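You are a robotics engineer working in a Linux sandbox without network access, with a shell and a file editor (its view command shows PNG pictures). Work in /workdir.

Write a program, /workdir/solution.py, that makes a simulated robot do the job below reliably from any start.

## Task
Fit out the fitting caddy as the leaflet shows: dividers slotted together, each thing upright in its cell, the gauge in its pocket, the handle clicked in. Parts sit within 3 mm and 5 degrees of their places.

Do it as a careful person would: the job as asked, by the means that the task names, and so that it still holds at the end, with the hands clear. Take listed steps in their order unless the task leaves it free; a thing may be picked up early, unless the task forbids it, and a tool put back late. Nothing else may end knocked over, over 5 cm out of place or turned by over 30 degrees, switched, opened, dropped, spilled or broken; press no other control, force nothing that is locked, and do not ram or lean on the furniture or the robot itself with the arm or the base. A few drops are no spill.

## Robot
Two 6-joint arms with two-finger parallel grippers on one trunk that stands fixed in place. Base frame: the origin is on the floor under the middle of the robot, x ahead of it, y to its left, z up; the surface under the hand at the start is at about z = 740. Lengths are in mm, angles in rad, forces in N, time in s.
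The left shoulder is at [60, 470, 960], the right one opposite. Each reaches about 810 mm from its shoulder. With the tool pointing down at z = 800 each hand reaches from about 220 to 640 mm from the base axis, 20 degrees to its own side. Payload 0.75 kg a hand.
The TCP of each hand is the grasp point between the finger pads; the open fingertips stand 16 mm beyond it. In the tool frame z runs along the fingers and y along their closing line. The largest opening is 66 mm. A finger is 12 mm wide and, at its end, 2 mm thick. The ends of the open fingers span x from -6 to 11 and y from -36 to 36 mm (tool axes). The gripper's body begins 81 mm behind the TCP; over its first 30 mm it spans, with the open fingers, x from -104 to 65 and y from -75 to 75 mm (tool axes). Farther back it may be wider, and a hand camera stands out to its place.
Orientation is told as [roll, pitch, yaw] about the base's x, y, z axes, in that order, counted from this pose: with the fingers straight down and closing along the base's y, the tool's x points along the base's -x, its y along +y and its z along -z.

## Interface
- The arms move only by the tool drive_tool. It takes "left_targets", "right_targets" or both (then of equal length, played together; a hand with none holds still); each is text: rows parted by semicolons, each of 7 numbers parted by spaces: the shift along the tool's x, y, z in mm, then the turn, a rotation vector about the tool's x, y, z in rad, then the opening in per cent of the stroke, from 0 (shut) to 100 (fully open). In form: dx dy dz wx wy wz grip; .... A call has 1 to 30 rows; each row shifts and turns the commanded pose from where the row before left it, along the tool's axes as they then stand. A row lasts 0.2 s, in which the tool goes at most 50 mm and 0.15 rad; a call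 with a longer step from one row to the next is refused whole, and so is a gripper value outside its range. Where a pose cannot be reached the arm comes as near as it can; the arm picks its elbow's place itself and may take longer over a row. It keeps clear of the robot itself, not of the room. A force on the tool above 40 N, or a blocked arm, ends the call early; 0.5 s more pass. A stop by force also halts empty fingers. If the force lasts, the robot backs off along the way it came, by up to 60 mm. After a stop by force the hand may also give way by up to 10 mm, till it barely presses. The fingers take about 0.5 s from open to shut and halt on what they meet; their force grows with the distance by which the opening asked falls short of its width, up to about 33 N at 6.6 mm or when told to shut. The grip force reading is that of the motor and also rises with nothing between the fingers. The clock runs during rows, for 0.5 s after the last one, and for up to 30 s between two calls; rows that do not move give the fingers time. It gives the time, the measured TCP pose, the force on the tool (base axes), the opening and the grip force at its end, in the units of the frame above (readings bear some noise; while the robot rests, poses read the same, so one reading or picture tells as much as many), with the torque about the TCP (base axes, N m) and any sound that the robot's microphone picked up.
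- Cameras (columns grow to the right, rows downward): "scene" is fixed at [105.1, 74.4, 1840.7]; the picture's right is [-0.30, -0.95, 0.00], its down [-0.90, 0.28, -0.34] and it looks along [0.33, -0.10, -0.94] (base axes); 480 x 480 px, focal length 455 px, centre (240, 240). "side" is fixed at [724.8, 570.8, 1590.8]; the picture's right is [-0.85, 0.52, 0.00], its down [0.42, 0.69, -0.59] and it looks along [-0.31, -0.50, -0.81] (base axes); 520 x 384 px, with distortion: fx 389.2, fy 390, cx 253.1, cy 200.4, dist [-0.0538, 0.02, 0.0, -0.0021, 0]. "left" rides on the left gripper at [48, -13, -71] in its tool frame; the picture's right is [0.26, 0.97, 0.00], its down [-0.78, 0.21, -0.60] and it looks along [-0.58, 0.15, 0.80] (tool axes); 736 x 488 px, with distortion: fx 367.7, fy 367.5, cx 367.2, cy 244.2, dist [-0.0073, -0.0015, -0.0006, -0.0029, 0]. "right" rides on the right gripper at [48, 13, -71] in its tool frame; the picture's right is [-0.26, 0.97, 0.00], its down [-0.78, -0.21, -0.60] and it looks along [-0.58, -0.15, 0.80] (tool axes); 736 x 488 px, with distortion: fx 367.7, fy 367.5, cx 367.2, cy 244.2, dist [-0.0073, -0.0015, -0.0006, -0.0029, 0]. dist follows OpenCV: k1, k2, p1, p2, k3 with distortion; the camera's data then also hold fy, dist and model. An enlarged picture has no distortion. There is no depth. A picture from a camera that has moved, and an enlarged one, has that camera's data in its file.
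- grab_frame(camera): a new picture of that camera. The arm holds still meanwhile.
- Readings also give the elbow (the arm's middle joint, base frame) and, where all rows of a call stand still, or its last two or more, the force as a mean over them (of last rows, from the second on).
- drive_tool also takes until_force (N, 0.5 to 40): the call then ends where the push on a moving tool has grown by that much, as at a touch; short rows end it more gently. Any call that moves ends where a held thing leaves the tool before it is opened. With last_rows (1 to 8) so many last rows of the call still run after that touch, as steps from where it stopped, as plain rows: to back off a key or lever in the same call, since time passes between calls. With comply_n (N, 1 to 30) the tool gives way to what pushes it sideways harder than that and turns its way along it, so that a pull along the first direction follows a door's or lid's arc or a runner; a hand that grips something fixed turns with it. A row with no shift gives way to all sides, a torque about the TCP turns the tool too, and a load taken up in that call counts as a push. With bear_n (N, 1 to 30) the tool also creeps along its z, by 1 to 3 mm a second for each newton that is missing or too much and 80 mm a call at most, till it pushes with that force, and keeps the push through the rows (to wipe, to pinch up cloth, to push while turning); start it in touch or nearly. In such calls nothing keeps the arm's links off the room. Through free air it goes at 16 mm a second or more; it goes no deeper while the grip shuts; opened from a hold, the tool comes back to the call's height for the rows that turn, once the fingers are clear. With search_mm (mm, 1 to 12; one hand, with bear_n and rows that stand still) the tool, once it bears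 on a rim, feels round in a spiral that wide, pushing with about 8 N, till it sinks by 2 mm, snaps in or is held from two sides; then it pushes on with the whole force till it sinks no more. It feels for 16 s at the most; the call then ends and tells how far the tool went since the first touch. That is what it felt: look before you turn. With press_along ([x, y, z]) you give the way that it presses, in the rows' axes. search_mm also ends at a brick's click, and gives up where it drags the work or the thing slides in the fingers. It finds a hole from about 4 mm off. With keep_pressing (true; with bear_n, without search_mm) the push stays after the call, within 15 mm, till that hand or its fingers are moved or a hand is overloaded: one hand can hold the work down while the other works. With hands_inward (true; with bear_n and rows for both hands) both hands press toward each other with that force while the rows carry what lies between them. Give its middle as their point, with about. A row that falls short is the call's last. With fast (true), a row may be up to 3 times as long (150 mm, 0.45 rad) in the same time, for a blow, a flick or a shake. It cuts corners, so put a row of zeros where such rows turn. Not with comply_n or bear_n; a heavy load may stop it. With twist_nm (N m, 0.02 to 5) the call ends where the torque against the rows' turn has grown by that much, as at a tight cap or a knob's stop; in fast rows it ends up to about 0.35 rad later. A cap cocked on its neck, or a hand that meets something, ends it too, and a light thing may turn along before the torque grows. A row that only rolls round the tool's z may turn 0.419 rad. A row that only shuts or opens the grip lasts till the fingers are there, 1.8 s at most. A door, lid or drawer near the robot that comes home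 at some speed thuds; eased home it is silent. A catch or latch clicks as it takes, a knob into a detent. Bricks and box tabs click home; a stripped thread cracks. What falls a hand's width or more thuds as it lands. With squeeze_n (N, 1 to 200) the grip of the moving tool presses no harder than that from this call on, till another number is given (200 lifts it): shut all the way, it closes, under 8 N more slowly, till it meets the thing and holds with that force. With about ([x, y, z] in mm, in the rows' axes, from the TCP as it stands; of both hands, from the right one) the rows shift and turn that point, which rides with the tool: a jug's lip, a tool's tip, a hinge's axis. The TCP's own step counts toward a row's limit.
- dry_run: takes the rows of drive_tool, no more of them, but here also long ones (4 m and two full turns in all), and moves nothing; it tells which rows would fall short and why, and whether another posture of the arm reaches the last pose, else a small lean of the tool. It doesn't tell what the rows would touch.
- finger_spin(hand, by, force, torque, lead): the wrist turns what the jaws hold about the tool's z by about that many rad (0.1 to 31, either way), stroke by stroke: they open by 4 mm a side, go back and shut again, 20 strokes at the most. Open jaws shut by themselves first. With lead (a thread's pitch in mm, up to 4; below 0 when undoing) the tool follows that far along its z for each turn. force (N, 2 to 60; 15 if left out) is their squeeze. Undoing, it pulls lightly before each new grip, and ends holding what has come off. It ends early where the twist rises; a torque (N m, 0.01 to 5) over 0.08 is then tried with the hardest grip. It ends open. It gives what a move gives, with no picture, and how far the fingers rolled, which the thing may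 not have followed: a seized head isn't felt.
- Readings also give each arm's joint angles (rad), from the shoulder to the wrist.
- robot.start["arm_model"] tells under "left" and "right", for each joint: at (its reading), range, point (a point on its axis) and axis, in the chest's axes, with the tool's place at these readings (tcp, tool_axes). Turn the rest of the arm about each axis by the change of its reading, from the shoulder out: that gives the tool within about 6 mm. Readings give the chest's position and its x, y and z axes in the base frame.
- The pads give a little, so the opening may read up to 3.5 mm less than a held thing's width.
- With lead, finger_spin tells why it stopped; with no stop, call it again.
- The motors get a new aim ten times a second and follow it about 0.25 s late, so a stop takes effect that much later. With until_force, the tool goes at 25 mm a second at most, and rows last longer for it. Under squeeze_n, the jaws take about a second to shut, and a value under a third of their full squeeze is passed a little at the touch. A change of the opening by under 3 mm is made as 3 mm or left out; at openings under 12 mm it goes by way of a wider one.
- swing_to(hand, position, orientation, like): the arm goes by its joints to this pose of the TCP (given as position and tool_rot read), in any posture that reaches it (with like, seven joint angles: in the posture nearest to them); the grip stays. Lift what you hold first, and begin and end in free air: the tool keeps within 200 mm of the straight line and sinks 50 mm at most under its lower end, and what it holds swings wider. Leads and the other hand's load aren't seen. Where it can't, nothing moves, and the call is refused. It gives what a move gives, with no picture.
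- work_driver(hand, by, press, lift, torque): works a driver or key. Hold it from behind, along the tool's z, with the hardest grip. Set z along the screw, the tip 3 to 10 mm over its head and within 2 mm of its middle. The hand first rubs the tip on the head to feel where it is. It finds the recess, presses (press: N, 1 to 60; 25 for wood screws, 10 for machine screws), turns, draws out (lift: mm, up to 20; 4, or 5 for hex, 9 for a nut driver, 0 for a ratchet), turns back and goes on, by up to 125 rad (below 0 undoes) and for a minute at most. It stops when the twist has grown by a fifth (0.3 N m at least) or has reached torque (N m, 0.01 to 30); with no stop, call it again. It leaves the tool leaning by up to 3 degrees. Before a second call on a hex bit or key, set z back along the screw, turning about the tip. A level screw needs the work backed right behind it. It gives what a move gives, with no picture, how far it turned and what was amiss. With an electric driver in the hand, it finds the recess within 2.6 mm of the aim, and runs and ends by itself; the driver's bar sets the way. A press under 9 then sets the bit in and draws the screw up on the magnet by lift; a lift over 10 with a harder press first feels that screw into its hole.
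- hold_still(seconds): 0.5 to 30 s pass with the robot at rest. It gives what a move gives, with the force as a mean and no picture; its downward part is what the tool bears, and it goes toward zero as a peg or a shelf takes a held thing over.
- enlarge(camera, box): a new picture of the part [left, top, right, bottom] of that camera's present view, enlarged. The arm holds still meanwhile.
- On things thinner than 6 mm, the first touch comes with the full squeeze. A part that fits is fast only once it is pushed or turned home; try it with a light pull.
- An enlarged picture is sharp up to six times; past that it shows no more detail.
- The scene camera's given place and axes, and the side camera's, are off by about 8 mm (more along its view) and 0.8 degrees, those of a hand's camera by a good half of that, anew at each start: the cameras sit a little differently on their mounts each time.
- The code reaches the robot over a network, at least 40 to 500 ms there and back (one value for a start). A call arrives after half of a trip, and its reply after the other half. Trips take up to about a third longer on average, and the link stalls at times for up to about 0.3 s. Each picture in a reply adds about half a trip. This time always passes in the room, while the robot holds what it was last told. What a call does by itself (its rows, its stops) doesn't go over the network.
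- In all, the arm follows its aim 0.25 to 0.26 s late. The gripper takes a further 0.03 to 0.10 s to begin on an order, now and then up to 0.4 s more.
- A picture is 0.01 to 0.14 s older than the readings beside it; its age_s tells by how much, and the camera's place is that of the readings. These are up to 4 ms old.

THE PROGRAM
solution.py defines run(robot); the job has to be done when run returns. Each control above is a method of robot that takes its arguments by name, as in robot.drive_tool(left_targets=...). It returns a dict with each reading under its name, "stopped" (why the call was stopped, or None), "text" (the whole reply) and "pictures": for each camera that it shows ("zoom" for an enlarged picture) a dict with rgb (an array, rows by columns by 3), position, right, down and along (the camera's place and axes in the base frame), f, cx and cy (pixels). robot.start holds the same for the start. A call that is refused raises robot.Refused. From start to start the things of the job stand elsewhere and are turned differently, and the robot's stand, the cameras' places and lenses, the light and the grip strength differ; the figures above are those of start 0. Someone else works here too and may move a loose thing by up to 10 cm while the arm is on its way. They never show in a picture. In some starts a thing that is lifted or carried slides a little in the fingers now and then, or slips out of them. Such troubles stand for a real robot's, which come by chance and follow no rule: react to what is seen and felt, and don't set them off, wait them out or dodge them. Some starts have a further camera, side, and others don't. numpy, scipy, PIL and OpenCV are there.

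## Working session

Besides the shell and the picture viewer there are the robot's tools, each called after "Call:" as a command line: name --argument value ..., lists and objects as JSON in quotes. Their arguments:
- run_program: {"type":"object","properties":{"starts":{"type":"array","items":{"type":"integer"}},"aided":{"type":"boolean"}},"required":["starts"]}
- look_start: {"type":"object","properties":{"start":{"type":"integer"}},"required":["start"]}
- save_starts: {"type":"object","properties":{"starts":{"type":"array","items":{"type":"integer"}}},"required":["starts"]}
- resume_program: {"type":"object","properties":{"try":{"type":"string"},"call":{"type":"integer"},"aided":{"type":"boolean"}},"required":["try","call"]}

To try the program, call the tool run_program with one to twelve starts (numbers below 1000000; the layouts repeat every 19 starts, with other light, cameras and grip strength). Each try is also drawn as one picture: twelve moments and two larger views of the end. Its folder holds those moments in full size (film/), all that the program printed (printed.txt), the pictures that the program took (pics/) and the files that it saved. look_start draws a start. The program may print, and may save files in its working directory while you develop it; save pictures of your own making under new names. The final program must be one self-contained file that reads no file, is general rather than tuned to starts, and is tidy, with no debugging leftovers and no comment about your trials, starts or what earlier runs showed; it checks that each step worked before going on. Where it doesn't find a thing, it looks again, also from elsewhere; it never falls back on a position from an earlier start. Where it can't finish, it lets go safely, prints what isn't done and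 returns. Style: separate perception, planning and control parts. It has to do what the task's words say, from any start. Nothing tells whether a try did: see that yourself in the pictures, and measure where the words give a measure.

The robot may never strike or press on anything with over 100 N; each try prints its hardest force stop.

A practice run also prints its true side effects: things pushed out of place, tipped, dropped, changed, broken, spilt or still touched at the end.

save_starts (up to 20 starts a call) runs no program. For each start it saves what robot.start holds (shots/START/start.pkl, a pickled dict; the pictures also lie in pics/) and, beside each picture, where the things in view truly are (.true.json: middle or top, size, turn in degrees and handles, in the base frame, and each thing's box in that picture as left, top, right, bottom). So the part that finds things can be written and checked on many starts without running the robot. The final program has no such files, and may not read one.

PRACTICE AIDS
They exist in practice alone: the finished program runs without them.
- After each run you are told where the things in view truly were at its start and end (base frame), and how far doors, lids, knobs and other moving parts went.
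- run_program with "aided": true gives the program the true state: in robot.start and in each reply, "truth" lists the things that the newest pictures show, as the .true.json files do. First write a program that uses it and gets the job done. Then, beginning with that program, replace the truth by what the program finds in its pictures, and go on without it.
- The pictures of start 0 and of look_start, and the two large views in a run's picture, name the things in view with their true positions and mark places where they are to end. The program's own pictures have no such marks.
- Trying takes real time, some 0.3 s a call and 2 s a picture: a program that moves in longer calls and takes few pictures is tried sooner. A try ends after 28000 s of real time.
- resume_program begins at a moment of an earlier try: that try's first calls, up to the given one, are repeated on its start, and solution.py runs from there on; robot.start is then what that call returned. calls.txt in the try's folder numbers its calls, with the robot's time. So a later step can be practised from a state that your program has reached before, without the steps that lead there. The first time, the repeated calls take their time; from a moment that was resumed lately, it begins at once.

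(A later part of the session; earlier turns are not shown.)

```bash
cd /workdir; cat lib/kin.py lib/arm.py lib/eyes.py
```

```text
from find import *

# ======================================================================================
# Models of an arm: its kinematics, the lag of its soft joints, and where its hand truly is.
# ======================================================================================

JOINTS = [0, 1, 3, 4, 5, 6]             # the readings that belong to the six joints
WAIST, SHOULDER, ELBOW, FOREARM, WRIST, ROLL = range(6)


class Kinematics:
    """A waist, two links in an upright plane, and a wrist whose three axes meet."""

    UPPER, FORE, HAND = np.array([59.5, 0, 300]), 300.0, 199.7

    def __init__(self, model, chest):
        self.shoulder = np.add(model['point'][1], chest) * Z + np.multiply(model['point'][0], X + Y)
        self.sense = np.sign(model['axis'][0][2])
        self.limits = np.array(model['range'])[JOINTS]

    def links(self, q):
        """The tool's pose, and a point on each joint's axis with its direction."""
        R, axes = np.eye(3), []
        for angle, axis in zip(q, (self.sense * Z, Y, Y, self.sense * Z, Y, self.sense * Z)):
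            axes.append(R @ axis)
            R = R @ turn(axis * angle)
            if len(axes) == 2:
                elbow = self.shoulder + R @ self.UPPER
        wrist = elbow + self.FORE * self.sense * axes[FOREARM]
        points = [self.shoulder, self.shoulder, elbow, wrist, wrist, wrist]
        return pose(R, wrist + self.HAND * R[:, 2]), np.array(points), np.array(axes)

    def forward(self, q):
        return self.links(q)[0]

    def jacobian(self, q):
        T, points, axes = self.links(q)
        return np.vstack([np.cross(axes, T[:3, 3] - points).T, axes.T])

    def inverse(self, T):
        """The joints for this pose with the elbow up; a pose too far off gets a straight arm."""
        x, y, z = T[:3, 3] - self.HAND * T[:3, 2] - self.shoulder
        upper, kink = norm(self.UPPER), np.arctan2(self.UPPER[0], self.UPPER[2])
        bend = np.arccos(np.clip((x * x + y * y + z * z - upper ** 2 - self.FORE ** 2) / (2 * upper * self.FORE), -1, 1))
        waist = np.arctan2(y, x)
        shoulder = np.arctan2(np.hypot(x, y), z) - np.arctan2(self.FORE * np.sin(bend), upper + self.FORE * np.cos(bend)) - kink
        M = turn(-Y * (shoulder + bend + kink)) @ turn(-Z * waist) @ T[:3, :3]
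        return np.array([self.sense * waist, shoulder, bend + kink, self.sense * np.arctan2(M[1, 2], M[0, 2]),
                         np.arccos(np.clip(M[2, 2], -1, 1)), self.sense * np.arctan2(M[2, 1], -M[2, 0])])

    def ease(self, q):
        """The least angle that is left to a joint's limit, a straight elbow or a straight wrist."""
        return min((q - self.limits[:, 0]).min(), (self.limits[:, 1] - q).min(), q[ELBOW] - 0.42, q[WRIST] - 0.12)

    def levers(self, q):
        """For each joint, the levers (m) of the elbow, the wrist and the tool under gravity."""
        T, points, axes = self.links(q)
        weights = np.array([points[ELBOW], points[WRIST], T[:3, 3]])
        levers = np.einsum('jwk,jk->jw', np.cross(weights - points[:, None], -Z), axes) / 1000
        levers[ELBOW:, 0] = 0
        return levers


class Friction:
    """How far each joint rests from its command: gravity pulls it down, and friction holds it
    back by a band whose width is learnt from the moves."""

    SAG = np.array([[0, 0, 0], [17.5, 20, 12.5], [0, 16.2, 10.8], [0, 0, 80], [0, 0, 45], [0, 0, 0]]) / 1000
    BAND = np.array([2.2, 3.5, 7.0, 3.5, 3.5, 3.2]) / 1000

    def __init__(self, kinematics):
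        self.kinematics = kinematics
        self.scale = np.ones(6)

    def sag_and_band(self, q):
        sag = (self.SAG * self.kinematics.levers(q)).sum(1)
        band = self.BAND + 0.58 * abs(sag) * (np.arange(6) == SHOULDER)
        return sag, band * self.scale

    def command(self, q, push):
        """The command that brings the joints to q, where `push` is the way each moves (-1 to 1)."""
        sag, band = self.sag_and_band(q)
        return q - sag + push * band

    def learn(self, q, push, reached):
        shortfall = (q - reached) * push / self.sag_and_band(q)[1]
        self.scale = np.clip(self.scale * (1 + 0.08 * shortfall.clip(-1, 1)), 0.5, 2.2)


class PoseError:
    """The twist from where the hand is read to where the cameras saw it: a Gaussian process
    over the joint angles, with offsets of the joints and of the tool as its trend."""

    OFFSETS = np.array([0.4, 0.6, 0.6, 1.5, 1.5, 1.5]) * DEG
    FIXED, LOCAL, NOISE = (np.repeat([mm, deg * DEG], 3) for mm, deg in ((6, 1.5), (2.5, 0.7), (1.0, 0.3)))

    def __init__(self, kinematics):
        self.kinematics = kinematics
        self.samples = []

    def trend(self, q):
        axes = np.kron(np.eye(2), self.kinematics.forward(q)[:3, :3])
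        return np.hstack([self.kinematics.jacobian(q) * self.OFFSETS, axes * self.FIXED, np.diag(self.FIXED)])

    def kernel(self, qs, trends, q, trend):
        near = np.exp(-0.5 * ((np.reshape(qs, (-1, 6)) - q) ** 2 @ [1, 1, 1, 0.4, 0.4, 0.2]) / 0.35 ** 2)
        return trends @ trend.T + np.kron(near[:, None], np.diag(self.LOCAL ** 2))

    def add(self, q, twist, doubt):
        """The newest sample is followed exactly, so that small moves after a look are true to it."""
        self.samples = [s for s in self.samples if norm(s[0] - q) > 0.1][-39:] + [(q, twist, doubt, self.trend(q))]
        self.qs, twists, doubts, trends = zip(*self.samples)
        self.trends = np.vstack(trends)
        K = np.hstack([self.kernel(self.qs, self.trends, q, trend) for q, trend in zip(self.qs, trends)])
        for i, doubt in enumerate(doubts):
            K[6 * i:6 * i + 6, 6 * i:6 * i + 6] += (doubt + np.diag(self.NOISE ** 2)) * (0.003 if i == len(doubts) - 1 else 1)
        self.inverse = np.linalg.inv(K)
        self.weights = self.inverse @ np.concatenate(twists)

    def predict(self, q):
        """The twist at these joint angles, and its covariance."""
        trend = self.trend(q)
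        prior = self.kernel([q], trend, q, trend) + np.diag((0.7 * self.NOISE) ** 2)
        if not self.samples:
            return np.zeros(6), prior
        k = self.kernel(self.qs, self.trends, q, trend)
        return k.T @ self.weights, prior - k.T @ self.inverse @ k
from kin import *

# ======================================================================================
# Control: moving an arm and its fingers.
# ======================================================================================

STROKE = 66.0


class Trouble(Exception):
    """A step did not go as planned."""


class Stopped(Trouble):
    """The robot ended a move early."""


class Link:
    """The robot, with its latest readings."""

    def __init__(self, robot):
        self.robot, self.reading = robot, robot.start

    def move(self, control, **arguments):
        self.reading = getattr(self.robot, control)(**arguments)
        return self.reading['stopped']

    def picture(self, camera, box=None):
        if box is None:
            return self.robot.grab_frame(camera=camera)['pictures'][camera]
        return self.robot.enlarge(camera=camera, box=box)['pictures']['zoom']


class Arm:
    """`read` is the tool's pose by the motors, `aim` its commanded pose, and `hand` stands where
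    it is believed to be. Goals are given as joint angles."""

    def __init__(self, link, name):
        self.link, self.name, self.side = link, name, 1 if name == 'left' else -1
        self.kinematics = Kinematics(link.reading['arm_model'][name], link.reading['chest position'])
        self.friction, self.error = Friction(self.kinematics), PoseError(self.kinematics)
        self.hand = Body(f'{name} hand', hand_solids(STROKE, self.side))
        self.limbs = Body(f'{name} arm', self.hand.solids)
        self.refresh()
        self.camera = Frame(camera_pose(link.reading['pictures'][name]), self.hand)
        self.aim, self.aim_known = self.read, False
        self.opening, self.squeeze = STROKE, 200
        self.held = None

    def refresh(self):
        reading = self.link.reading
        R = Rotation.from_euler('xyz', reading[f'{self.name}_tool_rot']).as_matrix() @ DOWN
        self.read = pose(R, reading[f'{self.name}_position'])
        self.q = self.kinematics.inverse(self.read)
        self.gap, self.force = reading[f'{self.name}_finger_gap'], np.array(reading[f'{self.name}_ft_force'])
        twist, self.doubt = self.error.predict(self.q)
        self.hand.T = nudged(self.read, twist)
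        self.hand.set_solids(hand_solids(round(2 * self.gap) / 2, self.side))
        self.limbs.set_solids(self.limb_solids(self.q))

    def limb_solids(self, q):
        points = self.kinematics.links(q)[1]
        reach = 30 * unit(points[WRIST] - points[ELBOW])
        return [Round(points[SHOULDER] - 60 * Z, points[ELBOW] + 30 * Z, 65, 50, 'robot', drawn=False),
                Round(points[ELBOW] - 2 * reach, points[WRIST] + reach, 50, 42, 'robot', drawn=False)]

    def sighted(self, doubt):
        """Learn from where a picture has just put the hand."""
        self.error.add(self.q, twist_between(self.read, self.hand.T), doubt)
        self.doubt = self.error.predict(self.q)[1]

    def hand_at(self, q):
        return nudged(self.kinematics.forward(q), self.error.predict(q)[0])

    def joints_for(self, T):
        """The joint readings at which the hand truly is at T."""
        q = self.kinematics.inverse(T)
        for _ in range(3):
            q = self.kinematics.inverse(nudged(T, -self.error.predict(q)[0]))
        return q

    def swing(self, q):
        """Go by the joints, in free air; this also makes the commanded pose known."""
        command = self.friction.command(q, 0)
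        self.aim = self.kinematics.forward(command)
        angles = Rotation.from_matrix(self.aim[:3, :3] @ DOWN).as_euler('xyz')
        self.aim_known = not self.link.move('swing_to', hand=self.name, position=self.aim[:3, 3].tolist(),
                                            orientation=angles.tolist(), like=np.insert(command, 2, 0).tolist())
        self.refresh()

    def drive(self, commands, **options):
        """Send joint commands as rows, one to a row."""
        aims, last = [], self.aim
        for command in commands:
            twist = twist_between(last, self.kinematics.forward(command))
            count = int(max(norm(twist[:3]) / 48, norm(twist[3:]) / 0.145)) + 1
            aims += [nudged(last, twist * (k + 1) / count) for k in range(count)]
            last = aims[-1]
        for first in range(0, len(aims), 30):
            chunk = aims[first:first + 30]
            steps = [inv(a) @ b for a, b in zip([self.aim] + chunk, chunk)]
            rows = [[*step[:3, 3], *rotvec(step[:3, :3]), 100 * self.opening / STROKE] for step in steps]
            text = '; '.join(' '.join(f'{value:.6f}' for value in row) for row in rows)
            stopped = self.link.move('drive_tool', **{f'{self.name}_targets': text}, squeeze_n=self.squeeze, **options)
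            self.refresh()
            if stopped:
                self.aim, self.aim_known = self.read, False
                raise Stopped(f'the {self.name} arm was stopped')
            self.aim = chunk[-1]

    def follow(self, path):
        """Go through joint angles. The commands lead by what friction will take, and take that up
        before the move begins, so that the joints start together."""
        path, anchor = np.array(path), self.q
        band = self.friction.sag_and_band(anchor)[1]
        push = np.clip((self.kinematics.inverse(self.aim) - self.friction.command(anchor, 0)) / band, -1, 1)
        ahead = path[min(2, len(path) - 1)] - anchor
        push = np.where(abs(ahead) > 0.003, np.sign(ahead), push)
        commands = [self.friction.command(anchor, push)]
        for q in path:
            moved = abs(q - anchor) > 0.0015
            push, anchor = np.where(moved, np.sign(q - anchor), push), np.where(moved, q, anchor)
            commands.append(self.friction.command(anchor, push))
        self.drive(commands)
        if self.aim_known and len(path) > 4:
            steady = (path[-1] - path[len(path) // 2]) * push > 0.03
            self.friction.learn(anchor, push * steady, self.q)

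    def glide(self, T, step=6.0):
        """Take the hand to T in a straight line; tell how far it stays above that."""
        twist = twist_between(self.hand.T, T)
        length = max(norm(twist[:3]), 200 * norm(twist[3:]))
        start, end, count = self.q, self.joints_for(T), int(length / step) + 1
        if length > 160 or self.kinematics.ease(end) < -0.15:
            raise Trouble(f'the {self.name} hand cannot go straight there')
        line = [self.kinematics.inverse(nudged(self.hand.T, twist * k / count)) for k in range(count + 1)]
        self.follow([q + (start - line[0]) * (1 - k / count) + (end - line[-1]) * k / count
                     for k, q in enumerate(line)][1:])
        return self.hand.p[2] - T[2, 3]

    def lower(self, T, stride=14.0):
        """Go down to T by stages, and stop where the hand is held up; tell whether it got there."""
        start, twist = self.hand.T, twist_between(self.hand.T, T)
        count = int(abs(twist[2]) / stride) + 1
        return all(self.glide(nudged(start, twist * (k + 1) / count), 4.0) < 6 for k in range(count))

    def rise(self, height):
        self.glide(shift(0, 0, height) @ self.hand.T, 5.0)

    def settle(self, goal, points, tolerance, tries=5):
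        """Rock the joints that stick off the goal, ever less, until the points (in the tool's frame)
        miss their places by less than the tolerance; heights count little."""
        T, J = self.kinematics.forward(goal), self.kinematics.jacobian(goal)
        effects = np.array([J[:3] - cross_matrix(T[:3, :3] @ p) @ J[3:] for p in points]) * [[1], [1], [0.3]]
        trim, fading = np.zeros(6), np.linspace(1, 0, 13) * (-1) ** np.arange(13)
        for _ in range(tries):
            miss = goal - self.q
            if norm(effects @ miss, axis=1).max() < tolerance:
                break
            each = norm(effects, axis=1).max(0) * abs(miss)
            rocked = each > min(0.6 * tolerance, 0.7 * each.max())
            centre = self.friction.command(np.where(rocked, goal + trim, self.q), 0)
            swing = rocked * np.sign(miss) * (self.friction.sag_and_band(goal)[1] * 1.3 + 0.003)
            self.drive([centre + share * swing for share in fading])
            trim += 0.4 * rocked * (goal - self.q)
        return norm(effects @ (goal - self.q), axis=1).max()

    def set_opening(self, gap, squeeze=None):
        self.opening, self.squeeze = float(np.clip(gap, 0, STROKE)), squeeze or self.squeeze
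        self.drive([self.kinematics.inverse(self.aim)] * 3)
from arm import *

# ======================================================================================
# Perception 3: keeping track of the parts and the hands.
# ======================================================================================

PLATFORM = Body('platform', [box((-300, 180), (-640, 640), (700, 833), 'robot', drawn=False)])
TILES = [(x, y) for x in (370, 640) for y in (-450, -150, 150, 450)]
SURE = 0.3                              # the least credit at which a part counts as seen


class Eyes:
    def __init__(self, link, kit, arms):
        self.link, self.kit, self.arms = link, kit, arms
        pictures = link.reading['pictures']
        self.overhead = Frame(camera_pose(pictures['scene']))
        cameras = {'scene': self.overhead, **{arm.name: arm.camera for arm in arms}}
        self.lenses = {name: View(pictures[name], frame) for name, frame in cameras.items()}
        self.robot = [PLATFORM] + [body for arm in arms for body in (arm.hand, arm.limbs)]
        self.known = []

    def view(self, camera, points=None):
        """A new picture, enlarged on the points if there are any, with the robot masked."""
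        lens, box = self.lenses[camera], None
        if points is not None:
            pixels = lens.project(points)
            size = lens.size * np.clip((np.ptp(pixels, axis=0) / lens.size).max(), 1 / 6, 1)
            corner = np.clip((pixels.min(0) + pixels.max(0) - size) / 2, 0, lens.size - size)
            box = [int(value) for value in (*corner, *(corner + size))]
        view = View(self.link.picture(camera, box), lens.parent)
        if camera == 'scene':
            view.hide(self.robot, 0.012 * view.focal[0])
        elif camera != 'scene':
            view.hide([lens.parent.parent], 0.015 * view.focal[0])
        return view

    def family(self, root):
        return [root] + [part for part in self.known if part.parent is root]

    def standing(self):
        """The parts that rest on the table."""
        return [part for part in self.known if part.parent is None]

    def overhead_views(self):
        square = 205 * np.array([X, Y, -X, -Y]) * 1.0
        return [self.view('scene')] + [self.view('scene', square + [x, y, TABLE]) for x, y in TILES]

    def find(self, roots, views):
        """Search the views for parts that aren't known; tell which are still missing."""
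        missing = []
        for root in roots:
            bodies = [root] + [part for part in self.kit.steps if part.parent is root]
            if search(bodies, views, self.known) > SURE:
                self.known += bodies
            else:
                missing.append(root)
        return missing

    def level_overhead(self, views):
        """Correct the overhead camera's height and tilt by the sizes and heights of the parts."""
        free = {part: spread(30, 5)[:, FLAT] for part in self.standing()}
        free[self.overhead] = spread(15, 0.8)[:, 2:5]
        return Fit(views[1:], self.known, self.known, free).refine((2.5, 2.0, 1.1))

    def calibrate(self, arm):
        """Find how the camera sits on the hand, by the edges of the fingers."""
        view = View(self.link.picture(arm.name), arm.camera)
        return Fit([view], [arm.hand], [arm.hand], {arm.camera: spread(4, 0.25)}).explore().refine()

    def register(self):
        """Find both hands in the overhead camera's map, and shift the map into the robot's frame."""
        fits = []
        for arm in self.arms:
            view, freedom = self.view(arm.name), spread(14, 2.5)
            fits.append(Fit([view], self.known, self.known + self.robot, {arm.hand: freedom}).explore().refine())
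        offset = np.mean([arm.read[:3, 3] - arm.hand.p for arm in self.arms], axis=0) * (X + Y)
        for frame in self.standing() + [self.overhead] + [arm.hand for arm in self.arms]:
            frame.T = shift(*offset) @ frame.T
        self.table = ConvexHull(np.vstack([corners(part)[:, :2] for part in self.standing()]))
        for arm, fit in zip(self.arms, fits):
            arm.sighted(fit.doubt(arm.hand))
        return fits

    def look(self, arm, part, observer=None, freedom=None):
        """See where the arm's hand and the part truly are, through its own camera and that of
        an observer. `freedom` is how far the part may be from where it is believed to be.
        Tell the credit of the part; if that is low, nothing is learnt about it."""
        watchers = [arm] + [observer] * (observer is not None)
        views = [self.view(arm.name)]
        if observer:
            views.append(self.view(observer.name, np.vstack([corners(body, 15) for body in (part, self.kit.caddy)])))
        others = [body for body in self.known if part not in body.chain() and arm.hand not in body.chain()]
        free = {body: spread(1.5, 0.4 if body.radius > 60 else 3)[:, FLAT] for body in others
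                if body.parent is None and any(view.faces(body) for view in views)}
        free.update({watcher.hand: np.linalg.cholesky(watcher.doubt) for watcher in watchers})
        free[part] = spread(2.5, 2)[:, FLAT] if freedom is None else freedom
        fit = Fit(views, self.known, self.known + self.robot, free)
        for width in (1.0, 2.5):
            fit.undo()
            for watcher, view in zip(watchers, views):
                fit.explore([watcher.hand], [view], others if arm.held is part else self.known, width)
            fit.explore([part], views, self.family(part), width).refine()
            sure = credit(fit, self.family(part))
            if sure > SURE + 0.1:
                break
        if sure < SURE:
            fit.undo()
        else:
            for watcher in watchers:
                watcher.sighted(fit.doubt(watcher.hand))
        self.fit = fit
        return sure


def corners(part, margin=0.0):
    """The corners of the box around a part."""
    spans = [(-part.length / 2 - margin, part.length / 2 + margin), (-part.width / 2 - margin, part.width / 2 + margin),
             (0, part.height + margin)]
    return apply(part.T, list(itertools.product(*spans)))
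```

```bash
cd /workdir; cat lib/plan.py lib/job.py
```

```text
from eyes import *

# ======================================================================================
# Planning: room for the hand, grips, routes, and where the other hand watches from.
# ======================================================================================

PADS = np.array([3.5, 0, 9])            # where the fingers bear on a thing, in the tool's frame
LEANS = np.array([0, 12, -12, 21, -21, 28, 35, 41]) * DEG
LEAFLET = np.array([-np.sin(60 * DEG), 0, np.cos(60 * DEG)])    # the normal of its leaning face
HANDING_OVER = 3.0                      # what it costs to pass a thing on to the other arm

# `start` and `goal` are the twins of the part's poses for which the grip holds.
Transfer = collections.namedtuple('Transfer', 'cost arm grip start goal')


def along_edges(points, spacing):
    """Points on all lines between these points."""
    return np.vstack([np.linspace(a, b, int(norm(b - a) / spacing) + 2) for a, b in itertools.combinations(points, 2)])


@functools.lru_cache(maxsize=None)
def hand_points(gap, side):
    """Points on the hand, and the room that each should keep for what isn't known of its turn."""
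    clouds = [along_edges(solid.points, 4 if solid.material == 'finger' else 16) for solid in hand_solids(gap, side)]
    points = np.vstack(clouds)
    points = points[np.unique((points / 2.5).round(), axis=0, return_index=True)[1]]
    return points, 0.05 * np.maximum(-points[:, 2], 0)


def leaning(yaw, lean, point=(0, 0, 0)):
    """The hand with its pads at the point, turned by the yaw, its fingers leaning toward +x."""
    R = turn(Z * yaw) @ turn(-Y * lean) @ DOWN
    return pose(R, point - R @ PADS)


def twins(part, T):
    """The poses in which the part looks as it does at T."""
    return [T @ upright(0, 0, 0, yaw) for yaw in np.arange(0, 2 * np.pi - 0.01, part.period or 15 * DEG)]


class Planner:
    def __init__(self, kit, eyes):
        self.kit, self.eyes, self.arms = kit, eyes, eyes.arms

    def other(self, arm):
        return self.arms[1 - self.arms.index(arm)]

    def obstacles(self, arm, without=None):
        return [part for part in self.eyes.known if part is not without and arm.hand not in part.chain()] + [PLATFORM]

    def room(self, points, margins, bodies, reach, limit=25.0):
        """The least distance of the points from the bodies, the table and the leaflet, which may
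        stand just behind the handle's stand or behind x = reach."""
        foot = np.array([max(reach + 35, self.kit.stand.p[0] + 60), 0, TABLE])
        behind = np.maximum((points - foot) @ LEAFLET, points[:, 2] - 1015)
        least = min(limit, (np.minimum(points[:, 2] - TABLE, behind) - margins).min())
        low, high = points.min(0), points.max(0)
        for body in bodies:
            centre = apply(body.T, body.centre)
            if norm(centre - np.clip(centre, low, high)) > body.radius + least + 8:
                continue
            near = norm(points - centre, axis=1) < body.radius + least + margins
            if isinstance(body, Part):
                near &= points[:, 2] < corners(body)[:, 2].max() + least + margins
            if near.any():
                least = min(least, (body.distance(points[near]) - margins[near]).min())
        return least

    def hand_room(self, arm, T, gap, bodies, reach, limit=25.0):
        points, margins = hand_points(round(gap), arm.side)
        return self.room(apply(T, points), margins, bodies, reach, limit)

    def pose_cost(self, arm, T, gap, bodies):
        """How awkward it is to have the hand there; infinite where it can't be."""
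        if arm.kinematics.ease(arm.kinematics.inverse(T)) < -0.05:
            return np.inf
        q = arm.joints_for(T)
        ease = min(arm.kinematics.ease(q), arm.kinematics.ease(arm.joints_for(shift(0, 0, 50) @ T)) + 0.03)
        room = self.hand_room(arm, T, gap, bodies, T[0, 3], 12.0) if ease > 0.05 else -1
        if room < 0:
            return np.inf
        return (max(0.3 - ease, 0) / 0.12) ** 2 + (4 / (room + 1)) ** 2 + 0.3 * q[FOREARM] ** 2 + 0.12 * q[ROLL] ** 2

    def grips(self, part):
        """Poses of the hand in the part's frame, each with its cost."""
        return [((np.hypot(lean, roll) / (25 * DEG)) ** 2 + abs(x) / 40,
                 pose(turn(X * roll), (x, 0, part.grip_height)) @ leaning(0, lean))
                for lean in LEANS for x in part.grip_places for roll in part.grip_rolls]

    def transfer(self, arm, part, start, goal, bound=np.inf):
        """The best way, if any costs less than the bound, for this arm to bring the part from the
        start to the goal."""
        bodies, best = self.obstacles(arm, part), Transfer(bound, None, None, None, None)
        for cost, grip in sorted(self.grips(part), key=lambda option: option[0]):
            ends = []
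            for T, play in ((goal, part.play[1]), (start, part.play[0])):
                if cost >= best.cost:
                    break
                end = min(((self.pose_cost(arm, twin @ grip, part.width + play, bodies), twin) for twin in twins(part, T)),
                          key=lambda option: option[0])
                cost, ends = cost + end[0], [end[1]] + ends
            if cost < best.cost:
                best = Transfer(cost, arm, grip, *ends)
        return best

    def next_transfer(self, part):
        """Straight to the part's place, or to a spot on the table from where the other arm takes it on."""
        goal, best = self.kit.caddy.T @ part.place, Transfer(np.inf, None, None, None, None)
        nearest = sorted(self.arms, key=lambda arm: norm(arm.kinematics.shoulder - part.p))
        for arm in nearest:
            best = min(best, self.transfer(arm, part, part.T, goal, best.cost), key=lambda way: way.cost)
        direct = True
        if part in self.kit.things and best.cost > HANDING_OVER + 2:
            for spot in self.free_spots(part)[:3]:
                second = self.transfer(nearest[1], part, spot, goal, best.cost - HANDING_OVER)
                first = self.transfer(nearest[0], part, part.T, spot, best.cost - HANDING_OVER - second.cost)
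                if first.arm and second.arm:
                    best, direct = first._replace(cost=first.cost + second.cost + HANDING_OVER), False
        return best, direct

    def free_spots(self, part):
        """Poses on the table with room around them, first those that both arms reach best."""
        grid = np.array(list(itertools.product(range(240, 560, 15), range(-300, 300, 15), [TABLE + 4])), float)
        room = np.min([body.distance(grid) for body in self.obstacles(self.arms[0], part)], axis=0)
        edges = self.eyes.table.equations
        on_table = (grid[:, :2] @ edges[:, :2].T + edges[:, 2]).max(1) < -15
        reach = np.max([norm(grid - arm.kinematics.shoulder, axis=1) for arm in self.arms], axis=0)
        cost, spots = np.where(on_table & (room > 36), reach - 1.2 * np.minimum(room, 60), np.inf), []
        while np.isfinite(cost.min()) and len(spots) < 6:
            x, y, _ = point = grid[cost.argmin()]
            spots += [upright(x, y, TABLE, yaw_of(self.kit.caddy.T))]
            cost[norm(grid - point, axis=1) < 40] = np.inf
        return spots

    def route(self, arm, goal):
        """Legs of joint angles that take the hand, and what it holds, clear of everything to the goal."""
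        kinematics, other = arm.kinematics, self.other(arm)
        points, margins = hand_points(round(max(arm.gap, arm.opening)), arm.side)
        if arm.held:
            cloud = apply(inv(arm.hand.T), along_edges(corners(arm.held), 15))
            points, margins = np.vstack([points, cloud]), np.r_[margins, 0.04 * norm(cloud, axis=1)]
        ends = [arm.q, goal]
        errors = [arm.error.predict(q)[0] for q in ends]
        reach = max(kinematics.forward(q)[0, 3] for q in ends)
        bodies, best = self.obstacles(arm), (-np.inf, None)

        def room(q, share):
            T = nudged(kinematics.forward(q), errors[0] + share * (errors[1] - errors[0]))
            return min(self.room(apply(T, points), margins, bodies, reach), self.apart(arm, q, T, other) - 15)

        needed = min(10, min(room(q, share) for share, q in enumerate(ends)) - 1)
        low = min(kinematics.forward(q)[2, 3] for q in ends)
        for lift, tuck in itertools.product((0, 25, 55, 100, 160, 240), (0, 120)):
            raised = [[kinematics.inverse(shift(0, 0, z) @ T) for z in np.linspace(0, max(low + lift - T[2, 3], 0), 6)]
                      for T in map(kinematics.forward, ends)]
            way = blend(kinematics, raised[0][-1], raised[1][-1], tuck)
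            if min(kinematics.ease(q) for q in raised[0] + raised[1] + way) < min(0, *map(kinematics.ease, ends)):
                continue
            least = min(room(q, k / len(way)) for k, q in enumerate(way))
            legs = [leg for leg in (raised[0], way, raised[1][::-1]) if abs(leg[0] - leg[-1]).max() > 1e-3]
            if least >= needed:
                return legs
            if least > best[0]:
                best = (least, legs)
        return best[1] if best[0] > 0 else None

    def apart(self, arm, q, T, other, pose_of_other=None):
        """The distance between the arm, at these joints with its hand at T, and the other arm."""
        elbow, wrist = arm.kinematics.links(q)[1][[ELBOW, WRIST]]
        points = np.vstack([apply(T, hand_points(STROKE, arm.side)[0][::12]), np.linspace(elbow, wrist, 8)])
        margins = np.r_[np.zeros(len(points) - 8), np.full(8, 45)]
        return min((body.distance(points) - margins).min() for body in pose_of_other or (other.hand, other.limbs))

    def viewpoint(self, observer, part, T):
        """Joint angles from which the observer sees the caddy and the held part well, once that is at T."""
        worker, stages = self.other(observer), []
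        for height in (12, 75):
            hand = shift(0, 0, height) @ T @ inv(part.local)
            stages += [Body('hand', worker.hand.solids, hand), Body('arm', worker.limb_solids(worker.joints_for(hand)))]
        marks = [apply(shift(0, 0, 25) @ T @ inv(part.T), along_edges(corners(part, 1), 25)),
                 along_edges(corners(self.kit.caddy)[1::2], 25)]
        target = (2 * marks[0].mean(0) + marks[1].mean(0)) / 3
        bodies, mount = self.obstacles(worker, part), observer.camera.local
        window = unit([-0.09 * observer.side, 0.12, 1])     # the line of sight between the open fingers
        sight = mount[:3, :3] @ window
        options = [observer.q]
        for azimuth, (elevation, distance) in itertools.product(np.arange(54, 200, 18) * DEG * observer.side,
                                                                ((33, 440), (45, 420), (58, 400))):
            ray = turn(Z * azimuth) @ turn(-Y * elevation * DEG) @ -X
            R = Rotation.align_vectors([ray, np.cross(Z, ray)], [sight, Y], [np.inf, 1])[0].as_matrix()
            options.append(observer.joints_for(pose(R, target - distance * ray - R @ mount[:3, 3])))
        best = (-np.inf, None)
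        for q in options:
            hand = Body('hand', hand_solids(STROKE, observer.side), observer.hand_at(q))
            camera = hand.T @ mount
            eye, ray = camera[:3, 3], unit(target - camera[:3, 3])
            if (observer.kinematics.ease(q) < 0.1 or ray @ camera[:3, :3] @ window < 0.96 or norm(eye - target) > 520
                    or self.hand_room(observer, hand.T, STROKE, bodies, 0) < 20
                    or self.apart(observer, q, hand.T, worker, stages) < 70):
                continue
            seen = [np.mean(cast(stages[:2] + [hand] + hiding, eye, unit(points - eye))[0] > norm(points - eye, axis=1))
                    for points, hiding in zip(marks, (bodies, []))]
            across = abs(ray @ T[:3, 1]) if part.radius > 60 else 0.55
            worth = seen[0] + 0.6 * seen[1] - 0.3 * abs(ray[2]) - 0.8 * (across - 0.55) ** 2 + 0.1 * (q is observer.q)
            best = max(best, (worth, q), key=lambda option: option[0])
        return best[1]


def blend(kinematics, a, b, tuck):
    """From joints a to joints b, starting and stopping gently: the wrist goes straight, or bowed
    toward the shoulder by `tuck`, while its own joints turn evenly."""
    start, end = (kinematics.links(q)[1][WRIST] for q in (a, b))
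    inward = unit((kinematics.shoulder - (start + end) / 2) * (X + Y))
    count = int(max(norm(end - start) / 26, abs(b - a).max() / 0.09)) + 2
    way = []
    for share in (1 - np.cos(np.linspace(0, np.pi, count + 1))) / 2:
        wrist = start + share * (end - start) + inward * tuck * 4 * share * (1 - share)
        way.append(np.r_[kinematics.inverse(pose(DOWN, wrist - kinematics.HAND * Z))[:3], (a + share * (b - a))[3:]])
    return way
from plan import *

# ======================================================================================
# The job.
# ======================================================================================

HOVER = 45.0


def misplacement(part, goal):
    """The twist from the nearest twin of the goal to the part, in that twin's axes."""
    local = inv(goal) @ part.T
    yaw = yaw_of(local)
    twin = upright(0, 0, 0, yaw - (wrap(yaw, part.period) if part.period else 0))
    return twist_between(np.eye(4), inv(twin) @ local)


class Job:
    def __init__(self, robot):
        self.link, self.kit = Link(robot), Kit()
        self.arms = [Arm(self.link, name) for name in ('left', 'right')]
        self.eyes = Eyes(self.link, self.kit, self.arms)
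        self.planner = Planner(self.kit, self.eyes)

    def parking(self, arm):
        return arm.kinematics.inverse(leaning(-0.5 * arm.side, 0, (170, 475 * arm.side, 1120)))

    def survey(self):
        for arm in self.arms:
            arm.swing(self.parking(arm))
            self.eyes.calibrate(arm)
        views = self.eyes.overhead_views()
        missing = self.eyes.find([self.kit.caddy, self.kit.rack, self.kit.stand] + self.kit.things, views)
        self.eyes.level_overhead(views)
        self.eyes.register()

    def travel(self, arm, goal):
        other = self.planner.other(arm)
        legs = self.planner.route(arm, goal) if self.planner.apart(arm, goal, arm.hand_at(goal), other) > 60 else None
        if legs is None and not other.held and abs(other.q - self.parking(other)).max() > 0.1:
            self.travel(other, self.parking(other))
            legs = self.planner.route(arm, goal)
        if legs is None:
            raise Trouble(f'no free way for the {arm.name} hand')
        for leg in legs:
            arm.follow(leg[1:])
        if not arm.aim_known:
            arm.swing(goal)

    def see(self, tag, arm, part, observer=None, loose=1.0):
        if arm.held is part:
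            freedom = spread(loose * np.array([1, 0.4, 1]), loose * np.array([1, 1.2, 0.7]), arm.hand.T[:3, :3], arm.hand.p - part.p)
        elif part.parent in (self.kit.rack, self.kit.stand):
            freedom = spread(loose * np.array([1.5, 0.6, 0.3]), loose * np.array([1.5, 0.2, 0.3]), part.T[:3, :3])
        elif part in self.kit.things:
            freedom = spread(2 * loose, 2 * loose)[:, FLAT]
        else:
            freedom = spread(loose * np.array([0.6, 0.5, 1]), loose * np.array([1, 0.5, 0.3]), part.T[:3, :3])
        sure = self.eyes.look(arm, part, observer, freedom)
        self.debug(tag, sure, arm, part)
        if sure < SURE:
            raise Trouble(f'the {part.name} is not where it was')

    def take(self, arm, part, grip):
        arm.opening = STROKE
        self.travel(arm, arm.joints_for(shift(0, 0, HOVER) @ part.T @ grip))
        self.see('above', arm, part)
        arm.opening = min(part.width + part.play[0], STROKE)
        arm.glide(shift(0, 0, 25) @ part.T @ grip)
        if not arm.lower(part.T @ grip):
            raise Trouble(f'the fingers landed on something at the {part.name}')
        for _ in range(3):
            arm.settle(arm.joints_for(part.T @ grip), [PADS], 1.3, 3)
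            self.see('around', arm, part, loose=0.6)
            if norm(apply(arm.hand.T, PADS) - apply(part.T @ grip, PADS)) < 2.2:
                break
        arm.set_opening(0, 200)
        self.hold(arm, part, grip)
        arm.rise(HOVER)

    def hold(self, arm, part, grip):
        """The fingers have shut: they centre the part, and turn it flat between them."""
        part.ride(arm.hand)
        error, arm.held = twist_between(inv(grip), part.local), part
        pads = apply(inv(part.local), PADS)
        local = nudged(inv(grip), error * [1, 0, 1, 0, 1, 0])
        part.set_local(local)

    def let_go(self, arm, parent):
        part, arm.held = arm.held, None
        part.ride(parent)
        bodies = self.planner.obstacles(arm, part)
        for play in (20, 14, 10, 7, 5):
            gap = min(part.width + play, STROKE)
            if self.planner.hand_room(arm, arm.hand.T, gap, bodies, arm.hand.p[0]) > 1.5:
                break
        arm.set_opening(gap)

    def bring(self, arm, part, T, watched=True):
        """Carry the held part to T, and have the other hand watch."""
        self.travel(arm, arm.joints_for(T @ inv(part.local)))
        observer = self.planner.other(arm)
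        view = self.planner.viewpoint(observer, part, T @ shift(0, 0, TABLE + FLOOR - T[2, 3])) if watched else None
        if view is None:
            return None
        if view is not observer.q:
            observer.opening = STROKE
            self.travel(observer, view)
        return observer

    def set_down(self, arm, part, support, place):
        """Stand a thing at its place in the caddy, or (with no support) on the table."""
        def goal():
            return support.T @ place if support else place

        def hand_for(height):
            return shift(0, 0, height) @ goal() @ inv(part.local)
        observer = self.bring(arm, part, shift(0, 0, 60 if support else 35) @ goal(), watched=bool(support))
        self.see('over', arm, part, observer, 2.0)
        arm.glide(hand_for(34))
        arm.settle(arm.joints_for(hand_for(34)), [part.local[:3, 3]], 2.0, 2)
        if not arm.lower(hand_for(5)):
            raise Trouble(f'the {part.name} caught on something')
        self.see('low', arm, part, observer)
        for _ in range(5):
            arm.settle(arm.joints_for(hand_for(5)), [part.local[:3, 3]], 0.8, 4)
            arm.glide(hand_for(-1), 3.0)
            self.see('down', arm, part, observer)
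            if not support or norm(misplacement(part, goal())[:2]) < 1.5:
                break
            arm.glide(hand_for(5), 3.0)
        self.let_go(arm, support)
        part.T = upright(*part.p[:2], goal()[2, 3], yaw_of(part.T))
        arm.rise(HOVER)
        self.see('left', arm, part, observer)

    def slot_in(self, arm, part, place):
        """Put a plate or the handle in by one end first: that end is set in short of its place and
        pushed home, which lines up the other."""
        caddy = self.kit.caddy
        end = np.sign((arm.kinematics.shoulder - caddy.p) @ (caddy.T @ place)[:3, 0])
        tips = np.array([[end * part.tip, 0, 0], [-end * part.tip, 0, 0]])

        def part_at(height, slant, push):
            tip = tips[0] + [end * push, 0, RIM + height - place[2, 3]]
            return caddy.T @ place @ pose(turn(Y * end * slant / (2 * part.tip)), tip) @ shift(*-tips[0])

        def hand_for(*stage):
            return part_at(*stage) @ inv(part.local)

        def state(tag, loose=1.0):
            """For both ends: how far they are along the slot, beside it, and above the rim."""
            self.see(tag, arm, part, observer, loose)
            ends = (apply(inv(caddy.T @ place) @ part.T, tips) - tips) * [end, 1, 1] + [0, 0, place[2, 3] - RIM]
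            print('      ', ends.round(1).ravel())
            return ends

        observer = self.bring(arm, part, part_at(34, 9, 0))
        ends = state('over', 2.0)
        for _ in range(14):
            if ends[:, 2].max() < -2.5:
                break
            if ends[0, 2] < -2.5:
                if part.setback:
                    arm.glide(hand_for(-5, 9, 2.0), 2.0)
                arm.glide(hand_for(-8, 4, 2 * part.setback), 2.0)
                ends = state('second')
                continue
            above = (4, 9, -part.setback)
            arm.glide(hand_for(*above))
            for _ in range(3):
                arm.settle(arm.joints_for(hand_for(*above)), apply(part.local, tips), 0.7)
                ends = state('near')
                if abs(ends[:, :2] - [-part.setback, 0]).max() < 1.1:
                    break
            arm.glide(hand_for(-5, 9, -part.setback), 3.0)
            ends = state('first')
        else:
            raise Trouble(f'the {part.name} does not go in')
        arm.lower(hand_for(place[2, 3] - RIM - 1.5, 0, 0))
        state('down')
        if part is self.kit.handle:
            self.press(arm, part, state)
        self.let_go(arm, caddy)
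        arm.rise(HOVER)
        self.see('left', arm, part, observer, 2.0)

    def fit_part(self, part):
        while True:
            way, direct = self.planner.next_transfer(part)
            if way.arm is None:
                raise Trouble(f'the {part.name} is out of reach')
            self.debug_plan(part, way, direct)
            part.T, place = way.start, inv(self.kit.caddy.T) @ way.goal
            self.take(way.arm, part, way.grip)
            if not direct:
                self.set_down(way.arm, part, None, way.goal)
            elif part in self.kit.things:
                return self.set_down(way.arm, part, self.kit.caddy, place)
            else:
                return self.slot_in(way.arm, part, place)
```

```bash
cd /workdir; cat lib/dbg.py lib/rec.py lib/dev.py tmp/mock.py tmp/sd.py tmp/tr.py tmp/collect.py tmp/snap.py
```

```text
"""Development only."""
import os;os.environ['OMP_NUM_THREADS']='1'
from job import *
from dev import draw,mont,time
import rec
S=np.array([1,1,1,57.3,57.3,57.3])
class Dev(Job):
    def __init__(s,robot):
        if not isinstance(robot,rec.Replay): robot=rec.Recorder(robot)
        super().__init__(robot);s.robot=robot;s.k=0;os.makedirs('dbg',exist_ok=True)
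    def shot(s,tag):
        f=s.eyes.fit;s.k+=1
        cv2.imwrite('dbg/%03d.jpg'%s.k,np.hstack([cv2.resize(draw(f,v),(736,488)) for v in f.views]))
        return '#%d c%d %s'%(s.k,s.robot.n,tag)
    def debug(s,tag,sure,arm,part):
        f=s.eyes.fit;o=s.shot(tag)+' %.2f'%sure+' sup '+'/'.join('%.2f'%f.support(part,v)[0] for v in f.views)+' all '+'/'.join('%.2f'%f.support(None,v)[0] for v in f.views)
        if tag in('above','around'): e=twist_between(np.eye(4),inv(part.T@s.way.grip)@arm.hand.T)
        elif arm.held: e=misplacement(part,s.kit.caddy.T@part.place if s.direct else s.way.goal);o+=' gap %.1f sl %s'%(arm.gap,(twist_between(inv(s.way.grip)@shift(*apply(s.way.grip,PADS)),part.local@shift(*apply(s.way.grip,PADS)))*S).round(1))
        else: e=misplacement(part,s.kit.caddy.T@part.place if s.direct else s.way.goal)
        print(' ',o,(e*S).round(1))
    def debug_plan(s,part,way,direct):
        s.way,s.direct=way,direct;g=way.grip
        print(part.name,way.arm.name,'direct' if direct else 'HANDOVER','cost %.1f lean %.0f x %.0f'%(way.cost,np.degrees(np.arccos(-g[2,2]))*np.sign(g[0,2]+1e-6),apply(g,PADS)[0]),'cpu %.0f t %.0f'%(time.process_time(),s.link.reading['t']))
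    def press(s,arm,part,state):
        for d in (5,10,15,20):
            try: arm.glide(shift(0,0,-d)@arm.hand.T,3.0)
            except Stopped: pass
            print(arm.force,[l for l in s.link.reading.get('text','').splitlines() if not l.startswith(('left','right','chest','t:'))],[k for k in s.link.reading if not k.startswith(('left','right','chest'))]);state('press')
"""Development only: records every reply of the robot so that a run can be replayed offline."""
import pickle,cv2,numpy as np,copy,sys
def pack(r):
    r=dict(r)
    r['pictures']={k:{**p,'rgb':cv2.imencode('.png',np.ascontiguousarray(p['rgb']))[1]} for k,p in r.get('pictures',{}).items()}
    return r
def unpack(r):
    r=dict(r);r['pictures']={k:{**p,'rgb':cv2.imdecode(p['rgb'],1)} for k,p in r['pictures'].items()};return r
class Recorder:
    def __init__(s,robot):
        s.r=robot;s.start=robot.start;s.Refused=robot.Refused;s.f=open('rec.pkl','wb');pickle.dump(('start',{},pack(robot.start)),s.f);s.n=0
    def __getattr__(s,name):
        def call(**kw):
            try: r=getattr(s.r,name)(**kw)
            except s.Refused as e:
                pickle.dump((name,kw,str(e)),s.f);s.f.flush();s.n+=1;raise
            pickle.dump((name,kw,pack(r)),s.f);s.f.flush();s.n+=1
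            if r.get('stopped'): print('   STOP',s.n,r['stopped'][:110])
            return r
        return call
def records(path):
    f=open(path,'rb')
    while True:
        try: yield pickle.load(f)
        except EOFError: return
class End(BaseException): pass
class Replay:
    class Refused(Exception): pass
    def __init__(s,path,until=10**9):
        s.it=records(path);s.start=unpack(next(s.it)[2]);s.n=0;s.until=until
    def __getattr__(s,name):
        def call(**kw):
            if s.n>=s.until: raise End('until')
            try: n,k,r=next(s.it)
            except StopIteration: raise End('end of record')
            s.n+=1
            if n!=name or k.get('camera')!=kw.get('camera'): raise End('diverged at %d: %s vs %s'%(s.n,name,n))
            if isinstance(r,str): raise s.Refused(r)
            return unpack(r)
        return call
import sys,pickle,time,glob,json
sys.path.insert(0,'/workdir/tmp')
from find import *
from mont import mont
np.set_printoptions(precision=2,suppress=True,linewidth=200)
def rpy(r): return turn(Z*r[2])@turn(Y*r[1])@turn(X*r[0])@DOWN
def read_pose(r,h): return pose(rpy(r[h+'_tool_rot']),r[h+'_position'])
def draw(fit,view,scale=1,gamma=0.75):
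    im=(255*(view.rgb[...,::-1]/255.)**gamma).astype(np.uint8)
    im[view.hidden>0]//=2
    im=cv2.resize(im,None,fx=scale,fy=scale,interpolation=cv2.INTER_CUBIC)
    for e in fit.edges:
        if e.view is not view: continue
        m=e.match(e.offsets(),1.3)[1]/e.weight
        for u,k in zip(view.project(apply(e.body.T,e.local)),m):
            cv2.circle(im,tuple((((u+.5)*scale-.5)*16).astype(int)),int(16*(1+.2*scale)),(0,255,0) if k>.45 else (0,255,255) if k>.15 else (0,0,255),-1,cv2.LINE_AA,4)
    return im
def shape_step(fits,build,par,keys,sig=2.0,blur=1.5):
    """One Gauss-Newton step on shape parameters. build(par, body) -> solids or None."""
    n=len(keys);H=np.eye(n)/sig**2;g=np.zeros(n)
    for f in fits:
        f.refine((blur,))
        k=len(f.state);A=np.zeros((k+n,k+n));b=np.zeros(k+n);A[:k,:k]=np.eye(k);b[:k]=-f.state
        for e in f.edges:
            J=np.zeros((e.count,k+n));J[:,:k]=f.slopes(e)
            s0=build(par,e.body)
            if s0 is not None:
                eye=apply(inv(e.body.T),e.view.p)
                def pts(sol):
                    E=np.concatenate([s.segments(eye) for s in sol])
                    return e.view.project(apply(e.body.T,E[e.line,0]+(E[e.line,1]-E[e.line,0])*e.part[:,None])),len(E)
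                p0,l0=pts(s0)
                for i,key in enumerate(keys):
                    p1,l1=pts(cached(build,{**par,key:par[key]+1e-3},e.body))
                    if l1==l0: J[:,k+i]=np.clip(((p1-p0)*e.normal).sum(1)/1e-3,-40,40)
            r,w=e.match(e.offsets(),blur);w=w*f.STIFFNESS/blur**2
            A+=(J.T*w)@J;b+=(J.T*w)@r
        S=A[k:,:k]@np.linalg.inv(A[:k,:k]);H+=A[k:,k:]-S@A[:k,k:];g+=b[k:]-S@b[:k]
    d=np.linalg.solve(H,g);sd=np.sqrt(np.diag(np.linalg.inv(H)))
    for key,v in zip(keys,d): par[key]+=v
    for f in fits:
        for b in f.bodies:
            s=build(par,b)
            if s is not None: b.set_solids(s)
    return ' '.join('%s=%.2f(%.2f)'%(k,par[k],s) for k,s in zip(keys,sd))
_c={}
def cached(build,par,body):
    key=(build,tuple(par.items()),body.name)
    if key not in _c: _c[key]=build(par,body)
    return _c[key]
"""planning check with an ideal robot and no pictures"""
import sys,os,pickle,io,contextlib;sys.path[:0]=['/workdir/lib','/workdir/tmp']
from dbg import *
from tr import truth
FOUND={}
for f in __import__('glob').glob('/workdir/tmp/found*.pkl'): FOUND.update(pickle.load(open(f,'rb')))
class Robot(rec.Replay):
    def __init__(s,n): s.start=pickle.load(open(f'/workdir/shots/{n}/start.pkl','rb'));s.n=0
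class Mock(Dev):
    def __init__(s,n):
        super().__init__(Robot(n));s.nn=n;s.log=[];J=s
        def put(a,q):
            T=a.kinematics.forward(q);r=J.link.reading;r[a.name+'_position']=T[:3,3];r[a.name+'_tool_rot']=Rotation.from_matrix(T[:3,:3]@DOWN).as_euler('xyz');r[a.name+'_finger_gap']=max(a.opening,a.held.width if a.held else J.way.arm is a and J.part.width or 0) if a.opening<1 else a.opening;a.aim=T;a.aim_known=True;a.refresh()
        for a in s.arms:
            a.swing=lambda q,a=a:put(a,q);a.follow=lambda p,a=a:(put(a,p[-1]),J.log.append((a.name,len(p),min(a.kinematics.ease(q) for q in p))));a.drive=lambda c,a=a:put(a,a.q)
    def survey(s):
        F=FOUND[s.nn+19];T=truth(s.nn);P=np.array([t['centre'][:2] for t in T]);K=s.kit
        mine=np.array([F[b.name][:2,3] for b in K.plates+K.things[:9]]);tr=np.array([P[norm(P-m,axis=1).argmin()] for m in mine-np.median([m-P[norm(P-m,axis=1).argmin()] for m in mine[6:]],0)])
        A=np.linalg.lstsq(np.c_[mine,np.ones(15)],tr,rcond=None)[0]
        for b in K.parts:
            if b.parent is None: M=F[b.name].copy();M[:2,3]=np.r_[M[:2,3],1]@A;b.T=M
        s.eyes.known=list(K.parts);s.eyes.table=ConvexHull(np.vstack([corners(p)[:,:2] for p in s.eyes.standing()]))
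        for a in s.arms: a.swing(s.parking(a))
    def see(s,tag,arm,part,observer=None,loose=1):
        if tag=='over' and observer is None and s.direct: s.out.append('NOVIEW')
    def press(s,*a): pass
    def debug_plan(s,part,way,direct):
        s.way,s.direct,s.part=way,direct,part
        s.out.append('%s%s%.0f/%.0f'%(way.arm.name[0],'' if direct else '>',np.degrees(np.arccos(-way.grip[2,2]))*np.sign(way.grip[0,2]+1e-6),way.cost))
if __name__=='__main__':
  for n in eval(sys.argv[1]):
    J=Mock(n);J.out=[];J.survey();t=time.time()
    for p in J.kit.steps:
        try:
            with contextlib.redirect_stdout(io.StringIO()): J.fit_part(p)
        except Trouble as e:
            J.out.append('[%s]'%e);p.ride(J.kit.caddy);p.local=p.place
            for a in J.arms: a.held=None;a.opening=66;a.swing(J.parking(a))
    print(n,' '.join(J.out),'rows',sum(l[1] for l in J.log),'ease %.2f'%min(l[2] for l in J.log),'%.0fs'%(time.time()-t),flush=True)
import sys,cv2,numpy as np
d=sys.argv[1];ims=[cv2.imread('%s/dbg/%03d.jpg'%(d,k)) for k in eval(sys.argv[2])];w=max(i.shape[1] for i in ims)
ims=[np.pad(i,[[0,0],[0,w-i.shape[1]],[0,0]]) for i in ims]
s=float(sys.argv[3]) if len(sys.argv)>3 else 1
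c=int(sys.argv[4]) if len(sys.argv)>4 else 1
ims+=[0*ims[0]]*(-len(ims)%c)
cv2.imwrite('tmp/a.png',cv2.resize(np.vstack([np.hstack(ims[i:i+c]) for i in range(0,len(ims),c)]),None,fx=s,fy=s,interpolation=cv2.INTER_AREA))
import json,glob,pickle
def truth(n):
    T={}
    for f in glob.glob(f'shots/{n}/pics/*.true.json'):
        for t in json.load(open(f))['things']:
            T[(t['name'],tuple(t.get('centre',t.get('top',[]))))]=t
    return list(T.values())
if __name__=='__main__':
  names={}
  for n in range(19):
    s=pickle.load(open(f'shots/{n}/start.pkl','rb'))
    print(n,list(s['pictures']),s['left_position'],s['right_position'],[ (c,p['rgb'].shape[:2],p['f']) for c,p in s['pictures'].items()], s['pictures']['scene']['position'])
    for t in truth(n):
        names.setdefault(t['name'],[]).append(t['size'])
        if t['name'] in('fitting caddy','hem gauge') or 'divider' in t['name'] or 'handle' in t['name'] or 'leaf' in t['name']:
            print('   ',t['name'],t['centre'],t['yaw'],t['size'],t['foot_top_z'],{k:v for k,v in t.items() if k not in('name','centre','yaw','size','foot_top_z','box','tilt')})
  for k,v in names.items(): print(k,len(v),set(map(tuple,v)))
"""replay runs; store light snapshots of every look"""
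import sys,os,pickle,io,contextlib;sys.path[:0]=['/workdir/lib','/workdir/tmp']
from dbg import *
import importlib
mod=importlib.import_module(sys.argv[1])
for d in sys.argv[2:]:
    out=[]
    def shot(s,tag):
        f=s.eyes.fit;s.k+=1
        out.append(dict(k=s.k,tag=tag,parts={b.name:(b.T,b.parent.name if b.parent else None) for b in s.eyes.known},
          hands={a.name:(a.hand.T,a.gap,a.camera.local,a.q) for a in s.arms},
          views=[dict(arm=v.parent.parent.name.split()[0],png=cv2.imencode('.png',v.rgb)[1],f=v.focal[0],fy=v.focal[1],cx=v.middle[0]+.5,cy=v.middle[1]+.5,dist=v.dist) for v in f.views]))
        return ''
    Dev.shot=shot
    with contextlib.redirect_stdout(io.StringIO()):
        try: mod.run(rec.Replay(d+'/rec.pkl'))
        except rec.End as e: print(e,file=sys.stderr)
    pickle.dump(out,open(d+'/looks.pkl','wb'));print(d,len(out))
import sys,os,pickle;sys.path[:0]=['/workdir/lib','/workdir/tmp']
from dbg import *
from dev import shape_step
def looks_of(d): return pickle.load(open(d+'/looks.pkl','rb'))
def rebuild(s):
    K=Kit();H={};C={};by={b.name:b for b in K.parts}
    for n,(T,gap,cam,q) in s['hands'].items():
        H[n]=by[n+' hand']=Body(n+' hand',hand_solids(round(2*gap)/2,1 if n=='left' else -1),T);C[n]=Frame(T@cam,H[n])
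    for b in K.parts: b.parent=None;b.T=s['parts'][b.name][0] if b.name in s['parts'] else shift(0,0,-999)
    for n,(T,p) in s['parts'].items():
        if p: by[n].ride(by[p])
    V=[]
    for v in s['views']:
        V.append(View({**v,'rgb':cv2.imdecode(v['png'],1)},C[v['arm']]));V[-1].hide([H[v['arm']]],.015*v['f'])
    return K,H,V
```

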